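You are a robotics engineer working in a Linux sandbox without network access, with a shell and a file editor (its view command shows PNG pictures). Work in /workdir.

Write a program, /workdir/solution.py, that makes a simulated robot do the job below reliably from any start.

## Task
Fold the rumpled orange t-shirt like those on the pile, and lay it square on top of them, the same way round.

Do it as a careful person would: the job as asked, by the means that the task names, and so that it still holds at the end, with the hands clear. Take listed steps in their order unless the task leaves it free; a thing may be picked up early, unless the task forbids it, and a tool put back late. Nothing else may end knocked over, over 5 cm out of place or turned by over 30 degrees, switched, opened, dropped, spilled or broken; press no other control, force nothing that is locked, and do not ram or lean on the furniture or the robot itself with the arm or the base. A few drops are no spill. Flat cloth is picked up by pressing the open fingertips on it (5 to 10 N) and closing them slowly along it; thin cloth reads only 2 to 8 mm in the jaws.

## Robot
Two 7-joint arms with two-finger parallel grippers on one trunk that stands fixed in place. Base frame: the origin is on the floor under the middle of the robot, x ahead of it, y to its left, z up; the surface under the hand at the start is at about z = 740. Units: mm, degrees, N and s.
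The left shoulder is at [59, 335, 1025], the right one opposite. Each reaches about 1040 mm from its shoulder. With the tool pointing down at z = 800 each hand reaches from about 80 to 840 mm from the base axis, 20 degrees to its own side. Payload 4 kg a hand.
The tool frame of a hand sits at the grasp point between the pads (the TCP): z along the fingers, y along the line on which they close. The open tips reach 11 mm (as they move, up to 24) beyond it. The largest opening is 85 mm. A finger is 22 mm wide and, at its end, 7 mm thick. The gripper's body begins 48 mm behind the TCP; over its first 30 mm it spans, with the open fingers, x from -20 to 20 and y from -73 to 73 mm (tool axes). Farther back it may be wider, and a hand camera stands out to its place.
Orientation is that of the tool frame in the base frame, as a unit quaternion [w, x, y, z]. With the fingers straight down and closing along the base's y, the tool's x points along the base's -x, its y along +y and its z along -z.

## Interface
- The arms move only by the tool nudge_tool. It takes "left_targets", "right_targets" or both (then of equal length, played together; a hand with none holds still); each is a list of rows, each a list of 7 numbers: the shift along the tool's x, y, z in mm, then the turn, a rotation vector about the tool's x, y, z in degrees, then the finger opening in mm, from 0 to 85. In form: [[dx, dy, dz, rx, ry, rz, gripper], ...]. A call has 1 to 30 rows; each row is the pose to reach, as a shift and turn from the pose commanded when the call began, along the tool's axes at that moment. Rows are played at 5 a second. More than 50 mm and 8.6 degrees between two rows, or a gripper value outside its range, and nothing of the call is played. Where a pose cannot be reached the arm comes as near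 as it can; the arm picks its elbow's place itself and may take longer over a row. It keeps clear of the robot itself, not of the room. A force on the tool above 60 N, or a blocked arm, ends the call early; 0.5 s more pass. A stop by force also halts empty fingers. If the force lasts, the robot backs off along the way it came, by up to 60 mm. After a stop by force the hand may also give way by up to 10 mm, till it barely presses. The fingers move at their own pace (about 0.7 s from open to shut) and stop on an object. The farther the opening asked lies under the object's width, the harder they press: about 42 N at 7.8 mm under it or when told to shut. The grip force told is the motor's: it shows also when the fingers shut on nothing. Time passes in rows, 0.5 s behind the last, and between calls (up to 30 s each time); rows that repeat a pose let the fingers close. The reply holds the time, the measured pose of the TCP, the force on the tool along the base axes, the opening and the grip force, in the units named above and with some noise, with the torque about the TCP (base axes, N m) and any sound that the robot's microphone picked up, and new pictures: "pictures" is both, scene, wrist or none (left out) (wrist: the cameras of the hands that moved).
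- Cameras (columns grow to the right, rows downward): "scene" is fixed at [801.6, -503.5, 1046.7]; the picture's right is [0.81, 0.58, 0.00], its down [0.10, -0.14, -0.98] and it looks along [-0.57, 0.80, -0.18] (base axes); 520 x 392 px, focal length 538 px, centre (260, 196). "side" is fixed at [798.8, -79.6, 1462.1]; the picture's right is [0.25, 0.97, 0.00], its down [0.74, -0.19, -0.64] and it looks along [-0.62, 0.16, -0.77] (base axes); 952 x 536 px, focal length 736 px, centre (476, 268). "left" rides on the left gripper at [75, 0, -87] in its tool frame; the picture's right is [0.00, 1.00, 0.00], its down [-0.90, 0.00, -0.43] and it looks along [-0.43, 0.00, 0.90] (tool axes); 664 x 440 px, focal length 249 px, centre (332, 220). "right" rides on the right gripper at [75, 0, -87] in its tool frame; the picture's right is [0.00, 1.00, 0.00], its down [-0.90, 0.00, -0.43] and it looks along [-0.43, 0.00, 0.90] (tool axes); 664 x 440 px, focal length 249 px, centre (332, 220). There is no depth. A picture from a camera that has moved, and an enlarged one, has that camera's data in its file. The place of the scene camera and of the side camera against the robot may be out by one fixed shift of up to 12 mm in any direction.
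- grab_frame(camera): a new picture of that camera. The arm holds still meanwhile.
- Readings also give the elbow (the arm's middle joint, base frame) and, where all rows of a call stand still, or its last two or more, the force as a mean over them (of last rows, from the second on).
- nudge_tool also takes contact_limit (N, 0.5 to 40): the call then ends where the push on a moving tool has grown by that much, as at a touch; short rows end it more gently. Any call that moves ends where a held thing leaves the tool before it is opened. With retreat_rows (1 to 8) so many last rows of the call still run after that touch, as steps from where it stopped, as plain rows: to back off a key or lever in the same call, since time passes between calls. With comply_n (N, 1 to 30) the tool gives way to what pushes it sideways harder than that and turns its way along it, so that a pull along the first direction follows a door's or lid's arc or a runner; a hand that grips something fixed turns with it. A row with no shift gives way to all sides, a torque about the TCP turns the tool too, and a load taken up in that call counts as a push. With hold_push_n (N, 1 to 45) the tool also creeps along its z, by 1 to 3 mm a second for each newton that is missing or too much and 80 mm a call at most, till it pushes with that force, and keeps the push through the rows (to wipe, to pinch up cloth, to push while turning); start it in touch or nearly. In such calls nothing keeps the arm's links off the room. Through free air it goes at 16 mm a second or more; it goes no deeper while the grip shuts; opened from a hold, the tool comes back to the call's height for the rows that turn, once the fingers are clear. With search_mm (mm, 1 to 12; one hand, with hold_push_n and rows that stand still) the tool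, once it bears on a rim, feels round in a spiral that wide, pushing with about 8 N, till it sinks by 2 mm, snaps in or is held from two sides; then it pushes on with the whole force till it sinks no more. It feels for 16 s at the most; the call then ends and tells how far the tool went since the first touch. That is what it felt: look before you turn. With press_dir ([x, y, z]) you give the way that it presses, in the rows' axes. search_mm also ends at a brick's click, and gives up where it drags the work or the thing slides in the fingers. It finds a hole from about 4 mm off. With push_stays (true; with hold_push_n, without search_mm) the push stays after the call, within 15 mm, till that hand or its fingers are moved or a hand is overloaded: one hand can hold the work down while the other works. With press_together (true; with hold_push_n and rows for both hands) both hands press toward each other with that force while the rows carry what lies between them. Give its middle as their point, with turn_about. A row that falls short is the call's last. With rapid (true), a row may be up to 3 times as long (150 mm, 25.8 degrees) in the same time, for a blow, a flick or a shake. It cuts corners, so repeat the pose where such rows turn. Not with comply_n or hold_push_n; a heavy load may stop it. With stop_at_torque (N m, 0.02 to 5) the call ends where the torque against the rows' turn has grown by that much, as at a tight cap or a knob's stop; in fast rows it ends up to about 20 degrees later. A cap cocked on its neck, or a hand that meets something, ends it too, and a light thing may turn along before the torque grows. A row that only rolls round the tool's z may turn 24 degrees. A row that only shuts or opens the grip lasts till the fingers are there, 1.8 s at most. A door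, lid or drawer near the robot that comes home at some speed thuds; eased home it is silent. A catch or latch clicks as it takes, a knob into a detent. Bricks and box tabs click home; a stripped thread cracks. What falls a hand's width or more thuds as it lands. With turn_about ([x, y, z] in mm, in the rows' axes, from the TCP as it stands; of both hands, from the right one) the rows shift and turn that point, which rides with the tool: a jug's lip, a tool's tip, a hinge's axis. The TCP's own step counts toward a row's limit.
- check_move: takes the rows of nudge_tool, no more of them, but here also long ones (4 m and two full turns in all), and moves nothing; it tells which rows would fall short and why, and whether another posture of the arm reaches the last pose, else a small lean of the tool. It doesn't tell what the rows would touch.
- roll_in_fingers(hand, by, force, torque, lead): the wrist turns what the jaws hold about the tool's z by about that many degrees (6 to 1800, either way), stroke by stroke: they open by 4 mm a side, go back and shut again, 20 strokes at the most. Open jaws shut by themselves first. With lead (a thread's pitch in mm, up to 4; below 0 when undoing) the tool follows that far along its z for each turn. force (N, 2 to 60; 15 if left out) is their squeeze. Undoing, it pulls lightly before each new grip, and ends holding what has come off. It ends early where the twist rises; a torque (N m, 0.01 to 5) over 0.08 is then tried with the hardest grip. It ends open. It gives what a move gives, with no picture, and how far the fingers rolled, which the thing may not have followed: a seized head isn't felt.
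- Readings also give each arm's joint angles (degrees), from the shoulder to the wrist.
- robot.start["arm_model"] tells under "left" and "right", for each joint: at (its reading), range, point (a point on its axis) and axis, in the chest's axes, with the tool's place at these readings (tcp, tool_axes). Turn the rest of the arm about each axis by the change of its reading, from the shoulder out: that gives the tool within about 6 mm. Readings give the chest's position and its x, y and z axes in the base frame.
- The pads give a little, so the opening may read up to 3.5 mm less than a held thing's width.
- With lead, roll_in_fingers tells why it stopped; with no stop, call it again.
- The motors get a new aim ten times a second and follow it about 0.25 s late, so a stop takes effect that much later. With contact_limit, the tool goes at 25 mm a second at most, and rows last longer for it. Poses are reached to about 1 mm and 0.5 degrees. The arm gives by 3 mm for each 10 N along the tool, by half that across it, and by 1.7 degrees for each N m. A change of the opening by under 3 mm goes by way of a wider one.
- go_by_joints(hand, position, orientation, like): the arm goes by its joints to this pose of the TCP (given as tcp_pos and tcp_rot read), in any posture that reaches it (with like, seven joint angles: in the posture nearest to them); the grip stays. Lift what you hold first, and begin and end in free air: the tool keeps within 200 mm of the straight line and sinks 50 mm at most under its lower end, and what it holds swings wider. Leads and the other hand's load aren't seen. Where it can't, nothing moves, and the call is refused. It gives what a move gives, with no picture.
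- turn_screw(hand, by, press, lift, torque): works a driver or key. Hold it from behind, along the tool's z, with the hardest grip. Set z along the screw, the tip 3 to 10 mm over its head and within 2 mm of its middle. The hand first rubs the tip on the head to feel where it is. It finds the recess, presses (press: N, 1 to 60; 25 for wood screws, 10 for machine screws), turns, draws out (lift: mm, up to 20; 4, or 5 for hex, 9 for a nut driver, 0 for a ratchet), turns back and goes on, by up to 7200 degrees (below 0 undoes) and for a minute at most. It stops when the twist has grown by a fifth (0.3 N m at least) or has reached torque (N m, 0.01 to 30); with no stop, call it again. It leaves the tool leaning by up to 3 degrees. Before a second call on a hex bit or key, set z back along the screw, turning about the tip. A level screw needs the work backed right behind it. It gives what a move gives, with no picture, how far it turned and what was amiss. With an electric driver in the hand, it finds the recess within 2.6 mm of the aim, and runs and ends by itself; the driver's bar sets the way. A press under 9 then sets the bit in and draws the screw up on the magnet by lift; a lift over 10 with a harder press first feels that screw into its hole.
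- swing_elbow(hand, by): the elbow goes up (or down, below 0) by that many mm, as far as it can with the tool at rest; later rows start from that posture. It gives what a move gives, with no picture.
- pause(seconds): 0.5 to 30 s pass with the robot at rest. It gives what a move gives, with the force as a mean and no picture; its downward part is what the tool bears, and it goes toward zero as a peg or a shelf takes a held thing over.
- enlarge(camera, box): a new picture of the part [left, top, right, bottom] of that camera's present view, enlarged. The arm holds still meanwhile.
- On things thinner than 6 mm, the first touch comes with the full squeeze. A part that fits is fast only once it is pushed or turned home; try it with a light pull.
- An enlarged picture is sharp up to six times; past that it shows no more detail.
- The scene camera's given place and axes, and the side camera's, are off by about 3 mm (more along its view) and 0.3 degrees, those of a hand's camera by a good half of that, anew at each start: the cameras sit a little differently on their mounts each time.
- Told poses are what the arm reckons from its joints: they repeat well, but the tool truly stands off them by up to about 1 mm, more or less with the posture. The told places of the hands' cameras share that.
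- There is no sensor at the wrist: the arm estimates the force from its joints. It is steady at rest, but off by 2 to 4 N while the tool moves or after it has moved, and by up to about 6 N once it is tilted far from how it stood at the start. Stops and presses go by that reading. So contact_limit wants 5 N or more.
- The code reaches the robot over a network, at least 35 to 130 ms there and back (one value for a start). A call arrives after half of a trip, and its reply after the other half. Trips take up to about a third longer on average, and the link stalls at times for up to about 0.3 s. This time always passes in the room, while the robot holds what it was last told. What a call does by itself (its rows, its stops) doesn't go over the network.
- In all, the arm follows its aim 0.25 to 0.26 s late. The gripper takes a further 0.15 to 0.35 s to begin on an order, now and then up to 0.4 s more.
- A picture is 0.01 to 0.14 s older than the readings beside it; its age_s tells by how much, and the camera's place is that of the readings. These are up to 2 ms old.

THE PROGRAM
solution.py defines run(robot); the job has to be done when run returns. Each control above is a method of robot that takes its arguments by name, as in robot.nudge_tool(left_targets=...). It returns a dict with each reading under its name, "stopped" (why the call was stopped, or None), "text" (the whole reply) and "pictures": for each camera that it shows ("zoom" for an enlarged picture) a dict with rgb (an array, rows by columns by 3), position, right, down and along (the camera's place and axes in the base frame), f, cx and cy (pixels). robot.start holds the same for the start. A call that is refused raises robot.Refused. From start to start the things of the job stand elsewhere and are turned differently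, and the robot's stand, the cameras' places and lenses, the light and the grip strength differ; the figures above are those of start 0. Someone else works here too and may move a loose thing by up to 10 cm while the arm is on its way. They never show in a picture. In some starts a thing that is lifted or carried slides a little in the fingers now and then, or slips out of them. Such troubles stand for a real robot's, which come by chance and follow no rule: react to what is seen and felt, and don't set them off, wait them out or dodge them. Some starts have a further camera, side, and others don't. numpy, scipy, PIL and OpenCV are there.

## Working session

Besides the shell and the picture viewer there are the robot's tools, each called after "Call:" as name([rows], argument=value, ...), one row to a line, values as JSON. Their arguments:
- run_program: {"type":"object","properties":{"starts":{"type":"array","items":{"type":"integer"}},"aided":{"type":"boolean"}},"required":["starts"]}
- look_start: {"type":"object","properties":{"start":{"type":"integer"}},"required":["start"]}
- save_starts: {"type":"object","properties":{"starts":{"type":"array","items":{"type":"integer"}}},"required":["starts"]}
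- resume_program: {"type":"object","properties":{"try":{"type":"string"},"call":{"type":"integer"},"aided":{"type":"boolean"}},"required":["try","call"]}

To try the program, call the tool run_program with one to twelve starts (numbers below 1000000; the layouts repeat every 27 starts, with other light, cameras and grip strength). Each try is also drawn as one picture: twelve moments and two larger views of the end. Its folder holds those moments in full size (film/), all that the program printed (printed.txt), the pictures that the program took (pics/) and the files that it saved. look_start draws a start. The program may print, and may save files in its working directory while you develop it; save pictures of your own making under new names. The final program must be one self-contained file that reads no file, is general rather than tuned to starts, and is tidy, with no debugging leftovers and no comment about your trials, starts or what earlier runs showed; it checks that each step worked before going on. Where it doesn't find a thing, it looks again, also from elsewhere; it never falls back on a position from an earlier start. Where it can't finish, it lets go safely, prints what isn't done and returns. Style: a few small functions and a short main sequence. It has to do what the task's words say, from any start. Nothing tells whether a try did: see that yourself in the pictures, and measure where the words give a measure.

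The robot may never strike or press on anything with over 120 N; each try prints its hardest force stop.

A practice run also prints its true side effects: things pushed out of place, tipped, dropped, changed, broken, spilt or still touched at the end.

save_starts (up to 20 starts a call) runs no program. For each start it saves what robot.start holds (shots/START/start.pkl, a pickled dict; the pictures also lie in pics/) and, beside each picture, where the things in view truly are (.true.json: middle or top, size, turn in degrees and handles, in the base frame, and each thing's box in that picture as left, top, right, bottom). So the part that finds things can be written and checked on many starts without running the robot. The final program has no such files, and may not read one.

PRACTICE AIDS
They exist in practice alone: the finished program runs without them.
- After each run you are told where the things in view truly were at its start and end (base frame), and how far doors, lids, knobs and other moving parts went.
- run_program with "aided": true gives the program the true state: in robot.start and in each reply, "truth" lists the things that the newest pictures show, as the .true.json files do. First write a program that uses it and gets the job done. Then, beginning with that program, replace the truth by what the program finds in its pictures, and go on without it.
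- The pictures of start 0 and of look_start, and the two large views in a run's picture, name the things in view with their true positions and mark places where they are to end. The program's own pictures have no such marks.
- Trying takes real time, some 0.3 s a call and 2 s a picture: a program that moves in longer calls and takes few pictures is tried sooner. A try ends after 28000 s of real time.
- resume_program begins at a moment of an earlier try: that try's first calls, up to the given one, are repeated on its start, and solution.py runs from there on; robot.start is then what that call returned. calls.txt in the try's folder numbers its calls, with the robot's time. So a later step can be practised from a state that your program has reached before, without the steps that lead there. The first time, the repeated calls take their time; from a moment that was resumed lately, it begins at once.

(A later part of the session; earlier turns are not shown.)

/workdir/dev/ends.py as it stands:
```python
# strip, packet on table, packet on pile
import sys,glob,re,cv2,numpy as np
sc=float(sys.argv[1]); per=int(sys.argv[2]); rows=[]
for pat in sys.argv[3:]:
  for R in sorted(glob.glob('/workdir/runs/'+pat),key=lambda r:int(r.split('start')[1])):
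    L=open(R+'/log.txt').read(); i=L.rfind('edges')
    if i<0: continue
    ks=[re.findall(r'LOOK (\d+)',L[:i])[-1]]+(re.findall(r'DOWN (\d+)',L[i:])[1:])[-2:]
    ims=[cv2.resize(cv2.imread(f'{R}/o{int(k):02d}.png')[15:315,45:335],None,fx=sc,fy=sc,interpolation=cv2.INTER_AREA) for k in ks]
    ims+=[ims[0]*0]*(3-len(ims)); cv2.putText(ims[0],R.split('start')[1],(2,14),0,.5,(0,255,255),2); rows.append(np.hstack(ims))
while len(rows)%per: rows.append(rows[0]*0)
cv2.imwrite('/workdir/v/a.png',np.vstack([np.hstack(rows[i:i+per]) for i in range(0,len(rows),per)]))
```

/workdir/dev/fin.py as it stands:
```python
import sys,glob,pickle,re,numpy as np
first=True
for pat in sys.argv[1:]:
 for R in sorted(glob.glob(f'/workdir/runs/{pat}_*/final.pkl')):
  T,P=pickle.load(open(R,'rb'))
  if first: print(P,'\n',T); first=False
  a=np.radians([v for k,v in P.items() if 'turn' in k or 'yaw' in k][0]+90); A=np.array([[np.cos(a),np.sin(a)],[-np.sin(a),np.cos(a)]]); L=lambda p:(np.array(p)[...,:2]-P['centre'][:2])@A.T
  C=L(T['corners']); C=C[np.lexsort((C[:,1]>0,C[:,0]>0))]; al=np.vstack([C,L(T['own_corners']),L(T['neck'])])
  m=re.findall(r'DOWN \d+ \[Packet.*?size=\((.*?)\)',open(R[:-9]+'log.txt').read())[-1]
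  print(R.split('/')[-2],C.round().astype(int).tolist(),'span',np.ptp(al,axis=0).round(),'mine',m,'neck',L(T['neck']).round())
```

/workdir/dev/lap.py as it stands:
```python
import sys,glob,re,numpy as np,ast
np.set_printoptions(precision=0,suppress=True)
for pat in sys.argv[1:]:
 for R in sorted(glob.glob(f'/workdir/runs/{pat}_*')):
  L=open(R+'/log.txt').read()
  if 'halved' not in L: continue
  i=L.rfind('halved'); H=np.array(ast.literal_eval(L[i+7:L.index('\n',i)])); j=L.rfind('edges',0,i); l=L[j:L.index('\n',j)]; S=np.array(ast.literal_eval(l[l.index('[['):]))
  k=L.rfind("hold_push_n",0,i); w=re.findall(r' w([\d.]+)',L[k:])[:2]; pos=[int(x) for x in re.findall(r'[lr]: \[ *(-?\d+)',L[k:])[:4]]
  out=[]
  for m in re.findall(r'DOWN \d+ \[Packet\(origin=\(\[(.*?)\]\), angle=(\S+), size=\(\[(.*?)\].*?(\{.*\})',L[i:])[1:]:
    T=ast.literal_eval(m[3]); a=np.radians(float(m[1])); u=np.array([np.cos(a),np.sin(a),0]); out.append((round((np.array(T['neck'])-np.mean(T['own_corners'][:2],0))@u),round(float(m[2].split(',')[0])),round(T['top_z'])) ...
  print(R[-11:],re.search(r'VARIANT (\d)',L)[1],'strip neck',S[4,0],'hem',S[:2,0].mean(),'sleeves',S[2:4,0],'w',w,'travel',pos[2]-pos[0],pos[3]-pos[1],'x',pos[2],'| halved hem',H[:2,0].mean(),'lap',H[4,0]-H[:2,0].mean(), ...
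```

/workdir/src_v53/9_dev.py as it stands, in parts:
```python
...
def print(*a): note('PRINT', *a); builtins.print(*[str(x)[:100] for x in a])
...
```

Call:
run_program(starts=[126,127,128,129,130,131,132,133,138,147,149,150], aided=true)

```text
start 126: the program ran to its end; ended at 256 s after 112 calls; force stops 0; side effects: none; picture: runs/057_start126/film.png
truly, at the start (base frame, mm): orange t-shirt middle [431.0, 76.0, 764.0], its own corners (two of the hem, then the upper outer ends) [[361.0, 73.0, 741.0], [387.0, 73.0, 742.0], [458.0, 27.0, 741.0], [369.0, 193.0, 741.0]], the middle of its top edge [482.0, 120.0, 742.0], 21% lying open; folded orange t-shirt middle [442.0, 501.0, 771.0], turned -92.0 degrees; folded orange t-shirt middle [451.0, 503.0, 750.0], turned -94.0 degrees; green plug middle [521.0, -341.0, 746.0], turned -90.0 degrees; sensor carton middle [540.0, 728.0, 750.0], turned -76.0 degrees
truly, at the end (base frame, mm): orange t-shirt middle [629.0, 1.0, 752.0], its own corners (two of the hem, then the upper outer ends) [[758.0, 15.0, 758.0], [747.0, -40.0, 752.0], [587.0, -17.0, 745.0], [603.0, 22.0, 755.0]], the middle of its top edge [735.0, 1.0, 750.0], 27% lying open; folded orange t-shirt middle [442.0, 501.0, 771.0], turned -92.0 degrees
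truly, parts that move: brown mailer right inner wall turns from 90 (shut) to 0 (open) degrees: 0 at the start, 0 to 0 on the way, 0 at the end; brown mailer right wall top turns from 90 (shut) to 0 (open) degrees: 0 at the start, 0 to 0 on the way, 0 at the end; brown mailer right outer wall turns from 90 (shut) to 0 (open) degrees: -0 at the start, -0 to -0 on the way, -0 at the end; brown mailer right back ear turns from 90 (shut) to 0 (open) degrees: 0 at the start, 0 to 0 on the way, 0 at the end; brown mailer right front ear turns from 90 (shut) to 0 (open) degrees: -0 at the start, -0 to -0 on the way, -0 at the end; brown mailer right lid wing turns from 90 (shut) to 0 (open) degrees: 0 at the start, 0 to 0 on the way, 0 at the end
Setback: a move was refused: row 1 steps farther than a row can; nothing moved
Not done: the shirt does not lie neatly folded on the pile.

start 127: the program ran to its end; ended at 260 s after 114 calls; force stops 0; side effects: none; picture: runs/057_start127/film.png
truly, at the start (base frame, mm): orange t-shirt middle [594.0, -81.0, 764.0], its own corners (two of the hem, then the upper outer ends) [[526.0, -68.0, 741.0], [551.0, -74.0, 742.0], [609.0, -136.0, 741.0], [561.0, 47.0, 741.0]], the middle of its top edge [654.0, -51.0, 742.0], 21% lying open; folded orange t-shirt middle [531.0, 227.0, 771.0], turned -79.0 degrees; folded orange t-shirt middle [542.0, 239.0, 750.0], turned -82.0 degrees; green plug middle [621.0, -541.0, 746.0], turned -90.0 degrees
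truly, at the end (base frame, mm): orange t-shirt middle [713.0, -232.0, 750.0], its own corners (two of the hem, then the upper outer ends) [[832.0, -189.0, 756.0], [807.0, -332.0, 751.0], [697.0, -217.0, 755.0], [685.0, -201.0, 745.0]], the middle of its top edge [822.0, -226.0, 746.0], 33% lying open
truly, parts that move: brown mailer right inner wall turns from 90 (shut) to 0 (open) degrees: 0 at the start, 0 to 0 on the way, 0 at the end; brown mailer right wall top turns from 90 (shut) to 0 (open) degrees: 0 at the start, 0 to 0 on the way, 0 at the end; brown mailer right outer wall turns from 90 (shut) to 0 (open) degrees: -0 at the start, -0 to -0 on the way, -0 at the end; brown mailer right back ear turns from 90 (shut) to 0 (open) degrees: 0 at the start, 0 to 0 on the way, 0 at the end; brown mailer right front ear turns from 90 (shut) to 0 (open) degrees: -0 at the start, -0 to -0 on the way, -0 at the end; brown mailer right lid wing turns from 90 (shut) to 0 (open) degrees: 0 at the start, 0 to 0 on the way, 0 at the end
Setback: the folded shirt is not like those on the pile
Not done: the shirt does not lie neatly folded on the pile.

start 128: the program ran to its end; ended at 302 s after 126 calls; force stops 0; side effects: none; picture: runs/057_start128/film.png
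truly, at the start (base frame, mm): orange t-shirt middle [492.0, -78.0, 764.0], its own corners (two of the hem, then the upper outer ends) [[425.0, -96.0, 741.0], [451.0, -90.0, 742.0], [530.0, -120.0, 741.0], [407.0, 23.0, 741.0]], the middle of its top edge [533.0, -24.0, 742.0], 21% lying open; folded orange t-shirt middle [488.0, 351.0, 771.0], turned -83.0 degrees; folded orange t-shirt middle [500.0, 362.0, 750.0], turned -85.0 degrees; green plug middle [471.0, -491.0, 746.0], turned -90.0 degrees
truly, at the end (base frame, mm): orange t-shirt middle [478.0, 357.0, 795.0], its own corners (two of the hem, then the upper outer ends) [[591.0, 411.0, 793.0], [605.0, 327.0, 788.0], [455.0, 339.0, 786.0], [434.0, 379.0, 787.0]], the middle of its top edge [583.0, 375.0, 788.0], 27% lying open; folded orange t-shirt middle [488.0, 351.0, 771.0], turned -83.0 degrees; folded orange t-shirt middle [500.0, 362.0, 750.0], turned -85.0 degrees; sensor carton middle [490.0, 578.0, 750.0], turned -76.0 degrees; brown mailer right inner wall middle [350.0, 601.0, 741.0], turned to 0.0 degrees (shut 90.0, open 0.0); brown mailer right wall top middle [350.0, 635.0, 741.0], turned to 0.0 degrees (shut 90.0, open 0.0); brown mailer right outer wall middle [350.0, 670.0, 741.0], turned to -0.0 degrees (shut 90.0, open 0.0); brown mailer right back ear middle [437.0, 680.0, 741.0], turned to 0.0 degrees (shut 90.0, open 0.0); brown mailer right front ear middle [263.0, 680.0, 741.0], turned to -0.0 degrees (shut 90.0, open 0.0); brown mailer right lid wing middle [525.0, 690.0, 741.0], turned to 0.0 degrees (shut 90.0, open 0.0)
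truly, parts that move: brown mailer right inner wall turns from 90 (shut) to 0 (open) degrees: 0 at the start, 0 to 0 on the way, 0 at the end; brown mailer right wall top turns from 90 (shut) to 0 (open) degrees: 0 at the start, 0 to 0 on the way, 0 at the end; brown mailer right back ear turns from 90 (shut) to 0 (open) degrees: 0 at the start, 0 to 0 on the way, 0 at the end; brown mailer right lid wing turns from 90 (shut) to 0 (open) degrees: 0 at the start, 0 to 0 on the way, 0 at the end; brown mailer right outer wall turns from 90 (shut) to 0 (open) degrees: -0 at the start, -0 to -0 on the way, -0 at the end; brown mailer right front ear turns from 90 (shut) to 0 (open) degrees: -0 at the start, -0 to -0 on the way, -0 at the end; brown mailer lid turns from 90 (shut) to 0 (open) degrees: -0 at the start, -0 to -0 on the way, -0 at the end; brown mailer tuck flap turns from 90 (shut) to 0 (open) degrees: -0 at the start, -0 to -0 on the way, -0 at the end
Setback: a move was stopped: stopped in row 3 (left hand): the held thing left the tool; the commanded pose i
Not done: the shirt does not lie neatly folded on the pile.

start 129: the program ran to its end; ended at 285 s after 119 calls; force stops 0; side effects: none; picture: runs/057_start129/film.png
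truly, at the start (base frame, mm): orange t-shirt middle [514.0, 12.0, 764.0], its own corners (two of the hem, then the upper outer ends) [[446.0, 0.0, 741.0], [472.0, 3.0, 742.0], [548.0, -34.0, 741.0], [437.0, 120.0, 741.0]], the middle of its top edge [560.0, 62.0, 742.0], 21% lying open; folded orange t-shirt middle [537.0, 391.0, 771.0], turned -104.0 degrees; folded orange t-shirt middle [547.0, 389.0, 750.0], turned -107.0 degrees; green plug middle [521.0, -391.0, 746.0], turned -90.0 degrees
truly, at the end (base frame, mm): orange t-shirt middle [526.0, 396.0, 793.0], its own corners (two of the hem, then the upper outer ends) [[657.0, 379.0, 788.0], [627.0, 316.0, 791.0], [505.0, 408.0, 803.0], [501.0, 453.0, 792.0]], the middle of its top edge [635.0, 375.0, 788.0], 28% lying open; folded orange t-shirt middle [537.0, 391.0, 771.0], turned -104.0 degrees; folded orange t-shirt middle [547.0, 389.0, 750.0], turned -107.0 degrees
truly, parts that move: brown mailer right inner wall turns from 90 (shut) to 0 (open) degrees: 0 at the start, 0 to 0 on the way, 0 at the end; brown mailer right wall top turns from 90 (shut) to 0 (open) degrees: 0 at the start, 0 to 0 on the way, 0 at the end; brown mailer right back ear turns from 90 (shut) to 0 (open) degrees: 0 at the start, 0 to 0 on the way, 0 at the end; brown mailer right lid wing turns from 90 (shut) to 0 (open) degrees: 0 at the start, 0 to 0 on the way, 0 at the end; brown mailer right outer wall turns from 90 (shut) to 0 (open) degrees: -0 at the start, -0 to -0 on the way, -0 at the end; brown mailer right front ear turns from 90 (shut) to 0 (open) degrees: -0 at the start, -0 to -0 on the way, -0 at the end; brown mailer lid turns from 90 (shut) to 0 (open) degrees: -0 at the start, -0 to -0 on the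 way, -0 at the end; brown mailer tuck flap turns from 90 (shut) to 0 (open) degrees: -0 at the start, -0 to -0 on the way, -0 at the end

start 130: the program ran to its end; ended at 284 s after 120 calls; force stops 0; side effects: none; picture: runs/057_start130/film.png
truly, at the start (base frame, mm): orange t-shirt middle [454.0, -1.0, 764.0], its own corners (two of the hem, then the upper outer ends) [[388.0, -21.0, 741.0], [413.0, -14.0, 742.0], [493.0, -42.0, 741.0], [365.0, 97.0, 741.0]], the middle of its top edge [494.0, 54.0, 742.0], 21% lying open; folded orange t-shirt middle [440.0, 384.0, 771.0], turned -102.0 degrees; folded orange t-shirt middle [450.0, 381.0, 750.0], turned -105.0 degrees; green plug middle [471.0, -391.0, 746.0], turned -90.0 degrees
truly, at the end (base frame, mm): orange t-shirt middle [424.0, 390.0, 792.0], its own corners (two of the hem, then the upper outer ends) [[559.0, 406.0, 797.0], [538.0, 309.0, 792.0], [387.0, 377.0, 786.0], [393.0, 435.0, 792.0]], the middle of its top edge [519.0, 362.0, 787.0], 29% lying open; folded orange t-shirt middle [440.0, 384.0, 771.0], turned -102.0 degrees
truly, parts that move: brown mailer right inner wall turns from 90 (shut) to 0 (open) degrees: 0 at the start, 0 to 0 on the way, 0 at the end; brown mailer right wall top turns from 90 (shut) to 0 (open) degrees: 0 at the start, 0 to 0 on the way, 0 at the end; brown mailer right outer wall turns from 90 (shut) to 0 (open) degrees: -0 at the start, -0 to -0 on the way, -0 at the end; brown mailer right back ear turns from 90 (shut) to 0 (open) degrees: 0 at the start, 0 to 0 on the way, 0 at the end; brown mailer right lid wing turns from 90 (shut) to 0 (open) degrees: 0 at the start, 0 to 0 on the way, 0 at the end; brown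 mailer right front ear turns from 90 (shut) to 0 (open) degrees: -0 at the start, -0 to -0 on the way, -0 at the end; brown mailer lid turns from 90 (shut) to 0 (open) degrees: -0 at the start, -0 to -0 on the way, -0 at the end; brown mailer back wall turns from 90 (shut) to 0 (open) degrees: -0 at the start, -0 to -0 on the way, -0 at the end

start 131: the program ran to its end; ended at 227 s after 101 calls; force stops 0; side effects: none; picture: runs/057_start131/film.png
truly, at the start (base frame, mm): orange t-shirt middle [568.0, 95.0, 764.0], its own corners (two of the hem, then the upper outer ends) [[503.0, 70.0, 741.0], [527.0, 78.0, 742.0], [609.0, 57.0, 741.0], [472.0, 186.0, 741.0]], the middle of its top edge [603.0, 152.0, 742.0], 21% lying open; folded orange t-shirt middle [582.0, 455.0, 771.0], turned -74.0 degrees; folded orange t-shirt middle [592.0, 468.0, 750.0], turned -77.0 degrees; green plug middle [571.0, -391.0, 746.0], turned -90.0 degrees
truly, at the end (base frame, mm): orange t-shirt middle [654.0, -16.0, 752.0], its own corners (two of the hem, then the upper outer ends) [[781.0, 11.0, 753.0], [775.0, -35.0, 752.0], [632.0, -30.0, 752.0], [647.0, -47.0, 749.0]], the middle of its top edge [753.0, -19.0, 748.0], 28% lying open
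truly, parts that move: brown mailer right inner wall turns from 90 (shut) to 0 (open) degrees: 0 at the start, 0 to 0 on the way, 0 at the end; brown mailer right wall top turns from 90 (shut) to 0 (open) degrees: 0 at the start, 0 to 0 on the way, 0 at the end; brown mailer right back ear turns from 90 (shut) to 0 (open) degrees: 0 at the start, 0 to 0 on the way, 0 at the end; brown mailer right lid wing turns from 90 (shut) to 0 (open) degrees: 0 at the start, 0 to 0 on the way, 0 at the end; brown mailer right outer wall turns from 90 (shut) to 0 (open) degrees: -0 at the start, -0 to -0 on the way, -0 at the end; brown mailer right front ear turns from 90 (shut) to 0 (open) degrees: -0 at the start, -0 to -0 on the way, -0 at the end; brown mailer lid turns from 90 (shut) to 0 (open) degrees: -0 at the start, -0 to -0 on the way, -0 at the end; brown mailer back wall turns from 90 (shut) to 0 (open) degrees: -0 at the start, -0 to -0 on the way, -0 at the end
Setback: a move was refused: row 1 steps farther than a row can; nothing moved
Not done: the shirt does not lie neatly folded on the pile.

start 132: the program ran to its end; ended at 423 s after 171 calls; force stops 0; side effects: none; picture: runs/057_start132/film.png
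truly, at the start (base frame, mm): orange t-shirt middle [537.0, 183.0, 764.0], its own corners (two of the hem, then the upper outer ends) [[468.0, 192.0, 741.0], [494.0, 187.0, 742.0], [555.0, 129.0, 741.0], [496.0, 308.0, 741.0]], the middle of its top edge [595.0, 217.0, 742.0], 21% lying open; folded orange t-shirt middle [572.0, 443.0, 771.0], turned -75.0 degrees; folded orange t-shirt middle [582.0, 456.0, 750.0], turned -77.0 degrees
truly, at the end (base frame, mm): orange t-shirt middle [560.0, 447.0, 793.0], its own corners (two of the hem, then the upper outer ends) [[686.0, 493.0, 798.0], [689.0, 418.0, 804.0], [555.0, 442.0, 792.0], [553.0, 409.0, 786.0]], the middle of its top edge [654.0, 477.0, 794.0], 28% lying open; folded orange t-shirt middle [572.0, 443.0, 771.0], turned -75.0 degrees; folded orange t-shirt middle [582.0, 456.0, 750.0], turned -77.0 degrees
truly, parts that move: brown mailer right inner wall turns from 90 (shut) to 0 (open) degrees: 0 at the start, 0 to 0 on the way, 0 at the end; brown mailer right wall top turns from 90 (shut) to 0 (open) degrees: 0 at the start, 0 to 0 on the way, 0 at the end; brown mailer right back ear turns from 90 (shut) to 0 (open) degrees: 0 at the start, 0 to 0 on the way, 0 at the end; brown mailer right outer wall turns from 90 (shut) to 0 (open) degrees: -0 at the start, -0 to -0 on the way, -0 at the end; brown mailer right lid wing turns from 90 (shut) to 0 (open) degrees: 0 at the start, 0 to 0 on the way, 0 at the end; brown mailer back wall turns from 90 (shut) to 0 (open) degrees: -0 at the start, -0 to -0 on the way, -0 at the end; brown mailer lid turns from 90 (shut) to 0 (open) degrees: -0 at the start, -0 to -0 on the way, -0 at the end
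While spreading the shirt: the fingers shut on nothing

start 133: the program ran to its end; ended at 290 s after 120 calls; force stops 0; side effects: none; picture: runs/057_start133/film.png
truly, at the start (base frame, mm): orange t-shirt middle [611.0, -21.0, 764.0], its own corners (two of the hem, then the upper outer ends) [[542.0, -20.0, 741.0], [568.0, -21.0, 742.0], [636.0, -72.0, 741.0], [556.0, 99.0, 741.0]], the middle of its top edge [665.0, 20.0, 742.0], 21% lying open; folded orange t-shirt middle [570.0, 443.0, 771.0], turned -90.0 degrees; folded orange t-shirt middle [579.0, 447.0, 750.0], turned -92.0 degrees
truly, at the end (base frame, mm): orange t-shirt middle [562.0, 447.0, 794.0], its own corners (two of the hem, then the upper outer ends) [[688.0, 468.0, 795.0], [671.0, 400.0, 795.0], [553.0, 468.0, 800.0], [535.0, 480.0, 793.0]], the middle of its top edge [671.0, 443.0, 788.0], 29% lying open; folded orange t-shirt middle [570.0, 443.0, 771.0], turned -90.0 degrees; folded orange t-shirt middle [579.0, 447.0, 750.0], turned -92.0 degrees
truly, parts that move: brown mailer right inner wall turns from 90 (shut) to 0 (open) degrees: 0 at the start, 0 to 0 on the way, 0 at the end; brown mailer right wall top turns from 90 (shut) to 0 (open) degrees: 0 at the start, 0 to 0 on the way, 0 at the end; brown mailer right outer wall turns from 90 (shut) to 0 (open) degrees: -0 at the start, -0 to -0 on the way, -0 at the end; brown mailer right back ear turns from 90 (shut) to 0 (open) degrees: 0 at the start, 0 to 0 on the way, 0 at the end; brown mailer right lid wing turns from 90 (shut) to 0 (open) degrees: 0 at the start, 0 to 0 on the way, 0 at the end; brown mailer right front ear turns from 90 (shut) to 0 (open) degrees: -0 at the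 start, -0 to -0 on the way, -0 at the end; brown mailer back wall turns from 90 (shut) to 0 (open) degrees: -0 at the start, -0 to -0 on the way, -0 at the end; brown mailer lid turns from 90 (shut) to 0 (open) degrees: -0 at the start, -0 to -0 on the way, -0 at the end

start 138: the program ran to its end; ended at 348 s after 142 calls; force stops 0; side effects: none; picture: runs/057_start138/film.png
truly, at the start (base frame, mm): orange t-shirt middle [444.0, 299.0, 764.0], its own corners (two of the hem, then the upper outer ends) [[379.0, 273.0, 741.0], [404.0, 282.0, 742.0], [486.0, 261.0, 741.0], [346.0, 388.0, 741.0]], the middle of its top edge [478.0, 357.0, 742.0], 20% lying open; folded orange t-shirt middle [541.0, 629.0, 771.0], turned -103.0 degrees; folded orange t-shirt middle [550.0, 626.0, 750.0], turned -106.0 degrees; green plug middle [521.0, -141.0, 746.0], turned -90.0 degrees
truly, at the end (base frame, mm): orange t-shirt middle [535.0, 623.0, 794.0], its own corners (two of the hem, then the upper outer ends) [[668.0, 639.0, 802.0], [625.0, 553.0, 793.0], [505.0, 633.0, 786.0], [534.0, 683.0, 795.0]], the middle of its top edge [641.0, 606.0, 797.0], 27% lying open; folded orange t-shirt middle [541.0, 629.0, 771.0], turned -103.0 degrees; folded orange t-shirt middle [550.0, 626.0, 750.0], turned -106.0 degrees
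truly, parts that move: brown mailer right inner wall turns from 90 (shut) to 0 (open) degrees: 0 at the start, 0 to 0 on the way, 0 at the end; brown mailer right wall top turns from 90 (shut) to 0 (open) degrees: 0 at the start, 0 to 0 on the way, 0 at the end; brown mailer right back ear turns from 90 (shut) to 0 (open) degrees: 0 at the start, 0 to 0 on the way, 0 at the end; brown mailer right lid wing turns from 90 (shut) to 0 (open) degrees: 0 at the start, 0 to 0 on the way, 0 at the end; brown mailer right outer wall turns from 90 (shut) to 0 (open) degrees: -0 at the start, -0 to -0 on the way, -0 at the end; brown mailer right front ear turns from 90 (shut) to 0 (open) degrees: -0 at the start, -0 to -0 on the way, -0 at the end; brown mailer lid turns from 90 (shut) to 0 (open) degrees: -0 at the start, -0 to -0 on the way, -0 at the end; brown mailer tuck flap turns from 90 (shut) to 0 (open) degrees: -0 at the start, -0 to -0 on the way, -0 at the end

start 147: the program ran to its end; ended at 276 s after 112 calls; force stops 0; side effects: none; picture: runs/057_start147/film.png
truly, at the start (base frame, mm): orange t-shirt middle [581.0, -13.0, 764.0], its own corners (two of the hem, then the upper outer ends) [[513.0, -26.0, 741.0], [539.0, -22.0, 742.0], [615.0, -59.0, 741.0], [504.0, 94.0, 741.0]], the middle of its top edge [626.0, 37.0, 742.0], 21% lying open; folded orange t-shirt middle [567.0, 310.0, 771.0], turned -117.0 degrees; folded orange t-shirt middle [577.0, 314.0, 750.0], turned -119.0 degrees
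truly, at the end (base frame, mm): orange t-shirt middle [709.0, -121.0, 753.0], its own corners (two of the hem, then the upper outer ends) [[836.0, -86.0, 757.0], [828.0, -161.0, 754.0], [666.0, -123.0, 744.0], [660.0, -92.0, 754.0]], the middle of its top edge [812.0, -114.0, 748.0], 28% lying open; green plug middle [621.0, -441.0, 746.0], turned -90.0 degrees
truly, parts that move: brown mailer right inner wall turns from 90 (shut) to 0 (open) degrees: 0 at the start, 0 to 0 on the way, 0 at the end; brown mailer right wall top turns from 90 (shut) to 0 (open) degrees: 0 at the start, 0 to 0 on the way, 0 at the end; brown mailer right outer wall turns from 90 (shut) to 0 (open) degrees: -0 at the start, -0 to -0 on the way, -0 at the end; brown mailer right back ear turns from 90 (shut) to 0 (open) degrees: 0 at the start, 0 to 0 on the way, 0 at the end; brown mailer right lid wing turns from 90 (shut) to 0 (open) degrees: 0 at the start, 0 to 0 on the way, 0 at the end
Setback: a move was refused: row 1 steps farther than a row can; nothing moved
Not done: the shirt does not lie neatly folded on the pile.

start 149: the program ran to its end; ended at 317 s after 123 calls; force stops 0; side effects: none; picture: runs/057_start149/film.png
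truly, at the start (base frame, mm): orange t-shirt middle [549.0, -193.0, 764.0], its own corners (two of the hem, then the upper outer ends) [[480.0, -191.0, 741.0], [506.0, -193.0, 742.0], [573.0, -244.0, 741.0], [496.0, -72.0, 741.0]], the middle of its top edge [604.0, -153.0, 742.0], 21% lying open; folded orange t-shirt middle [506.0, 69.0, 771.0], turned -95.0 degrees; green plug middle [571.0, -691.0, 746.0], turned -90.0 degrees; folded orange t-shirt middle [515.0, 68.0, 750.0], turned -97.0 degrees
truly, at the end (base frame, mm): orange t-shirt middle [485.0, 76.0, 794.0], its own corners (two of the hem, then the upper outer ends) [[604.0, 69.0, 794.0], [614.0, -1.0, 793.0], [450.0, 72.0, 786.0], [444.0, 105.0, 786.0]], the middle of its top edge [586.0, 72.0, 798.0], 29% lying open; folded orange t-shirt middle [506.0, 69.0, 771.0], turned -95.0 degrees; folded orange t-shirt middle [515.0, 68.0, 750.0], turned -97.0 degrees
truly, parts that move: brown mailer right inner wall turns from 90 (shut) to 0 (open) degrees: 0 at the start, 0 to 0 on the way, 0 at the end; brown mailer right wall top turns from 90 (shut) to 0 (open) degrees: 0 at the start, 0 to 0 on the way, 0 at the end; brown mailer right outer wall turns from 90 (shut) to 0 (open) degrees: -0 at the start, -0 to -0 on the way, -0 at the end; brown mailer right back ear turns from 90 (shut) to 0 (open) degrees: 0 at the start, 0 to 0 on the way, 0 at the end; brown mailer right front ear turns from 90 (shut) to 0 (open) degrees: -0 at the start, -0 to -0 on the way, -0 at the end; brown mailer right lid wing turns from 90 (shut) to 0 (open) degrees: 0 at the start, 0 to 0 on the way, 0 at the end; brown mailer back wall turns from 90 (shut) to 0 (open) degrees: -0 at the start, -0 to -0 on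 the way, -0 at the end; brown mailer lid turns from 90 (shut) to 0 (open) degrees: -0 at the start, -0 to -0 on the way, -0 at the end

start 150: the program ran to its end; ended at 308 s after 121 calls; force stops 0; side effects: none; picture: runs/057_start150/film.png
truly, at the start (base frame, mm): orange t-shirt middle [607.0, -166.0, 764.0], its own corners (two of the hem, then the upper outer ends) [[548.0, -201.0, 741.0], [570.0, -189.0, 742.0], [655.0, -196.0, 741.0], [497.0, -93.0, 741.0]], the middle of its top edge [631.0, -103.0, 742.0], 20% lying open; folded orange t-shirt middle [559.0, 105.0, 771.0], turned -63.0 degrees; folded orange t-shirt middle [566.0, 113.0, 750.0], turned -66.0 degrees; green plug middle [621.0, -641.0, 746.0], turned -90.0 degrees
truly, at the end (base frame, mm): orange t-shirt middle [552.0, 103.0, 793.0], its own corners (two of the hem, then the upper outer ends) [[655.0, 176.0, 796.0], [685.0, 102.0, 793.0], [520.0, 113.0, 799.0], [511.0, 107.0, 789.0]], the middle of its top edge [642.0, 159.0, 793.0], 28% lying open; folded orange t-shirt middle [559.0, 105.0, 771.0], turned -63.0 degrees; folded orange t-shirt middle [566.0, 113.0, 750.0], turned -66.0 degrees
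truly, parts that move: brown mailer right inner wall turns from 90 (shut) to 0 (open) degrees: 0 at the start, 0 to 0 on the way, 0 at the end; brown mailer right wall top turns from 90 (shut) to 0 (open) degrees: 0 at the start, 0 to 0 on the way, 0 at the end; brown mailer right outer wall turns from 90 (shut) to 0 (open) degrees: -0 at the start, -0 to -0 on the way, -0 at the end; brown mailer right back ear turns from 90 (shut) to 0 (open) degrees: 0 at the start, 0 to 0 on the way, 0 at the end; brown mailer right lid wing turns from 90 (shut) to 0 (open) degrees: 0 at the start, 0 to 0 on the way, 0 at the end; brown mailer right front ear turns from 90 (shut) to 0 (open) degrees: -0 at the start, -0 to -0 on the way, -0 at the end; brown mailer back wall turns from 90 (shut) to 0 (open) degrees: -0 at the start, -0 to -0 on the way, -0 at the end
```

```bash
cd /workdir; python3 dev/fin.py 057 | tail -n +3; for r in runs/057_*; do echo $r $(grep -hE 'result|PRINT|CRASH' $r/log.txt | cut -d' ' -f2- | cut -c1-100); done; python3 dev/lap.py 057 | sed 's/ strip.*| / /'; python3 dev/ends.py 0.68 3 '057_*'
```

```text
057_start129 [[-113, -97], [-104, 115], [112, -106], [113, 88]] span [232. 221.] mine [237.1, 217.8] neck [99.  8.]
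057_start130 [[-115, -101], [-113, 113], [116, -104], [105, 92]] span [232. 217.] mine [234.9, 215.1] neck [82. -5.]
057_start132 [[-107, -99], [-108, 113], [111, -100], [114, 90]] span [231. 213.] mine [235.8, 211.3] neck [88. 12.]
057_start133 [[-117, -100], [-93, 122], [109, -104], [103, 96]] span [235. 226.] mine [234.6, 223.4] neck [101.   0.]
057_start138 [[-107, -108], [-104, 96], [117, -102], [117, 90]] span [229. 204.] mine [231.1, 209.2] neck [103.   0.]
057_start149 [[-123, -97], [-105, 114], [110, -108], [115, 75]] span [238. 222.] mine [236.2, 217.8] neck [79. 10.]
057_start150 [[-111, -106], [-96, 114], [109, -108], [115, 86]] span [229. 222.] mine [233. , 215.4] neck [98. 10.]
runs/057_start126 PRINT Setback: a move was refused: row 1 steps farther than a row can; nothing moved PRINT Not done: the shirt does not lie neatly folded on the pile.
runs/057_start127 PRINT Setback: the folded shirt is not like those on the pile PRINT Not done: the shirt does not lie neatly folded on the pile.
runs/057_start128 PRINT Setback: a move was stopped: stopped in row 3 (left hand): the held thing left the tool; the c PRINT Not done: the shirt does not lie neatly folded on the pile.
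runs/057_start129 result [4.4 7.3] [ 7.6 12.9] 0.922 -0.992 [0.4 1.9]
runs/057_start130 result [4.8 5.9] [ 6.8 11.6] 0.917 -0.935 [-1.3 4.2]
runs/057_start131 PRINT Setback: a move was refused: row 1 steps farther than a row can; nothing moved PRINT Not done: the shirt does not lie neatly folded on the pile.
runs/057_start132 PRINT While spreading the shirt: the fingers shut on nothing result [ 6.8 10.2] [8.9 8.5] 0.892 -1.243 [3.8 3.5]
runs/057_start133 result [ 5. 14.2] [ 6. 19.1] 0.892 -2.134 [0.1 1. ]
runs/057_start138 result [3.4 8.5] [1.6 3.6] 0.888 0.835 [ 11.4 -12.9]
runs/057_start147 PRINT Setback: a move was refused: row 1 steps farther than a row can; nothing moved PRINT Not done: the shirt does not lie neatly folded on the pile.
runs/057_start149 result [ 8.8 11.6] [ 8.3 15.2] 0.888 -1.157 [-0. 7.5]
runs/057_start150 result [4.4 5.8] [3. 9.5] 0.918 0.357 [ 4. -1.]
57_start126 1 halved hem 476.5 lap -16.5 []
57_start127 0 halved hem 457.0 lap -29.0 [(1, 236, 776)]
57_start128 0 halved hem 469.5 lap -65.5 [(-10, 236, 771)]
57_start129 1 halved hem 475.5 lap -72.5 [(-15, 237, 773), (-15, 237, 813)]
57_start130 0 halved hem 474.5 lap -28.5 [(-30, 241, 775), (-30, 235, 813)]
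57_start131 1 halved hem 476.5 lap -23.5 []
57_start132 0 halved hem 467.5 lap -20.5 [(-22, 238, 774), (-28, 236, 813)]
57_start133 0 halved hem 476.5 lap -61.5 [(-10, 234, 781), (-9, 235, 814)]
57_start138 0 halved hem 465.5 lap -25.5 [(-5, 239, 769), (-8, 231, 811)]
57_start147 0 halved hem 478.5 lap -82.5 []
57_start149 1 halved hem 481.5 lap -41.5 [(-41, 246, 771), (-28, 236, 816)]
57_start150 0 halved hem 479.5 lap -58.5 [(-21, 239, 772), (-17, 233, 817)]
```

View /workdir/v/a.png

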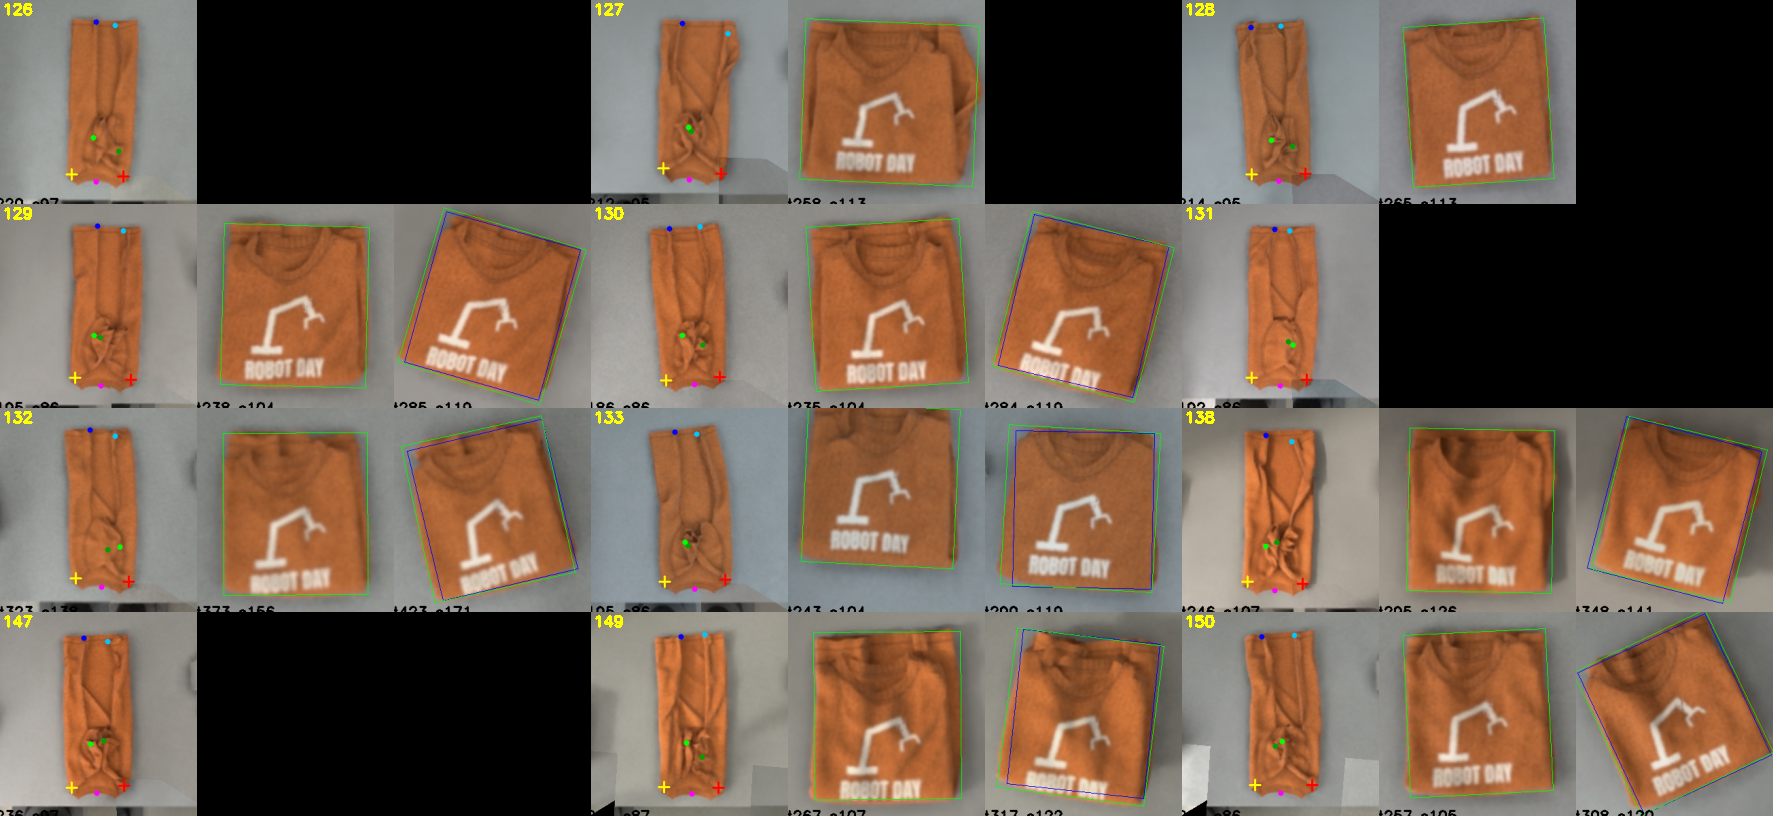

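```bash
cd /workdir && tail -n 14 runs/057_start128/log.txt | grep -v '  r:' | cut -c1-200; grep edges runs/057_start127/log.txt | cut -c1-200; grep edges runs/050_start66/log.txt | cut -c1-200; grep -l 'held thing left' runs/04[4-9]*/log.txt runs/05*/log.txt | while read f; do echo $f; grep -A2 'held thing left' $f | grep -v PRINT | cut -c1-110 | head -3; done; python3 - <<'E'
import cv2,numpy as np,glob,re
rows=[]
for R in ('057_start127','050_start66'):
    o=sorted(glob.glob('runs/'+R+'/o??.png'))[-8:-2]
    rows.append(np.hstack([cv2.imread(p)[20:310,50:330] for p in o]))
cv2.imwrite('v/a.png',np.vstack(rows))
E
```

```text
      l: [399 392 819   5   0   0  60] F[0.1, 0.1, 1.8] w60.4 g0.1 q[10, 24, 26, 123, -18, 36, 24] 
[299|1626|124]  . nudge ['contact_limit'] ["stopped in row 10 (left hand): the force on the tool changed by as much as was asked; the commanded pose now lies on the row's line, as far along as the too
      l: [399 393 786   6   0   0  60] F[-1.5, 2.3, 7.8] w51.5 g3.0 q[8, 29, 25, 125, -23, 30, 28] 
[299|1626|124] level 790.8
[300|1632|125]  . nudge  ['stopped in row 3 (left hand): the held thing left the tool; the commanded pose is now the measured one'] 
      l: [399 391 818   5   0   0  60] F[0.2, 0.4, 1.2] w59.7 g0.0 q[11, 24, 28, 123, -19, 36, 25] 
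[300|1632|125] PRINT Setback: a move was stopped: stopped in row 3 (left hand): the held thing left the tool; the commanded pose is now the measured one
[302|1633|126]  . nudge ['rapid']  
      l: [398 391 960   5   0   0  60] F[0.6, 0.1, 0.4] w59.7 g0.1 q[16, 9, 30, 110, -5, 62, 11] 
[302|1633|126] PRINT Not done: the shirt does not lie neatly folded on the pile.
[129|720|55] edges -1 100.8 [152. 196. 214. 184. 152. 142. 126. 104.  90.] [[476, 161], [473, -60], [167, -212], [149, 206], [12, -4]]
[154|828|66] edges -1 100.8 [106. 108. 104. 102.  98.  94. 102. 130. 136.] [[476, 161], [449, -109], [155, 7], [149, 206], [11, -4]]
[170|890|75] edges 1 100.8 [132. 184. 206. 196. 148. 132. 114. 103.  99.] [[481, 72], [449, -109], [160, 8], [176, 201], [17, 7]]
[197|1018|86] edges 1 100.8 [ 92.  94.  96.  98. 100. 101.  97. 103.  99.] [[475, 43], [449, -109], [157, 4], [170, 13], [16, 5]]
[212|1106|95] edges -1 100.8 [102. 104. 104. 104. 102. 100. 108. 124. 114.] [[475, 43], [449, -93], [157, 4], [170, 13], [16, 5]]
[133|570|55] edges -1 101.0 [137. 216. 244. 218. 164. 159. 151. 143. 132.] [[469, 169], [487, -117], [149, -231], [157, 166], [12, -6]]
[150|618|67] edges -1 101.0 [121. 194. 236. 228. 154. 137. 119.  99.  86.] [[470, 178], [494, -82], [172, -231], [157, 166], [19, -14]]
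[175|704|78] edges -1 101.0 [ 97. 100.  96.  94.  96.  93.  89.  83.  98.] [[470, 178], [474, -99], [156, 19], [157, 166], [19, -14]]
[190|755|87] edges 1 101.0 [123. 174. 190. 192. 138. 123. 105.  91.  96.] [[478, 59], [474, -99], [167, 21], [185, 164], [28, 2]]
[213|847|98] edges 1 101.0 [87. 88. 90. 88. 88. 87. 85. 93. 96.] [[477, 27], [474, -98], [175, 5], [161, 33], [27, -1]]
runs/044_start44/log.txt
[196|948|85]  . nudge  ['stopped in row 4 (left hand): the held thing left the tool; the commanded pose is now
      l: [359 -67 770  88  -1   0   0] F[0.9, 0.6, 4.2] w0.0 g35.1 q[64, 44, 18, 95, -18, 45, -125] 
      r: [ 359 -214  770  -92   -3   -1    0] F[-0.3, -0.4, 0.5] w3.7 g44.0 q[35, 30, 20, 127, -21, 29, -91]
runs/057_start128/log.txt
[300|1632|125]  . nudge  ['stopped in row 3 (left hand): the held thing left the tool; the commanded pose is n
      l: [399 391 818   5   0   0  60] F[0.2, 0.4, 1.2] w59.7 g0.0 q[11, 24, 28, 123, -19, 36, 25] 
      r: [ 451 -635 1181    0    4   -3   30] F[0.7, 0.2, -0.5] w29.7 g0.1 q[-52, 27, -31, 45, 15, 106, 29]
```

View /workdir/v/a.png

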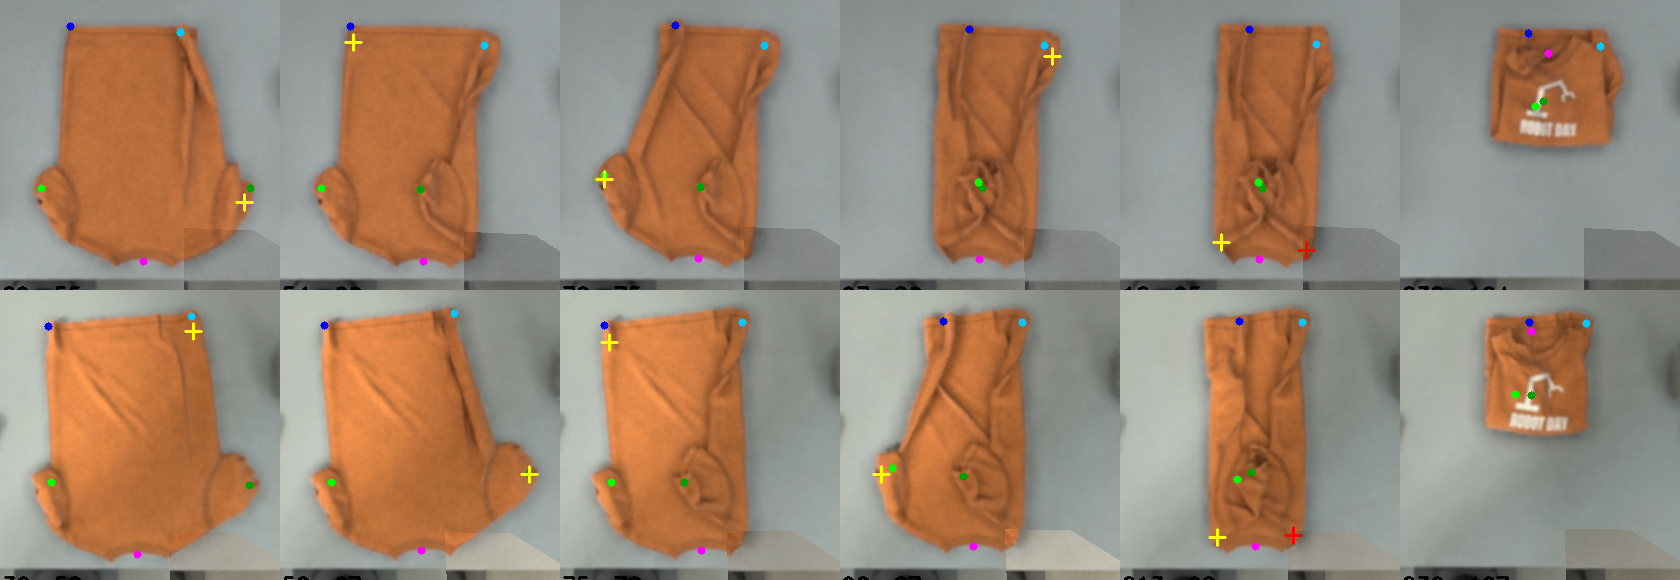

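```bash
cd /workdir && python3 - <<'E'
import glob,re,numpy as np
for R in sorted(glob.glob('runs/04[89]_*')+glob.glob('runs/05[037]_*')):
    L=open(R+'/log.txt').read(); E={}
    for m in re.finditer(r'edges (-?1) \S+ \[(.*?)\]',L): E[m[1]]=np.array(m[2].split(),float)
    if len(E)==2:
        mx=[int(e[4:].max()) for e in E.values()]
        if max(mx)>112: print(R[-12:],[e.astype(int).tolist() for e in E.values()])
E
```

```text
057_start127 [[102, 104, 104, 104, 102, 100, 108, 124, 114], [92, 94, 96, 98, 100, 101, 97, 103, 99]]
```

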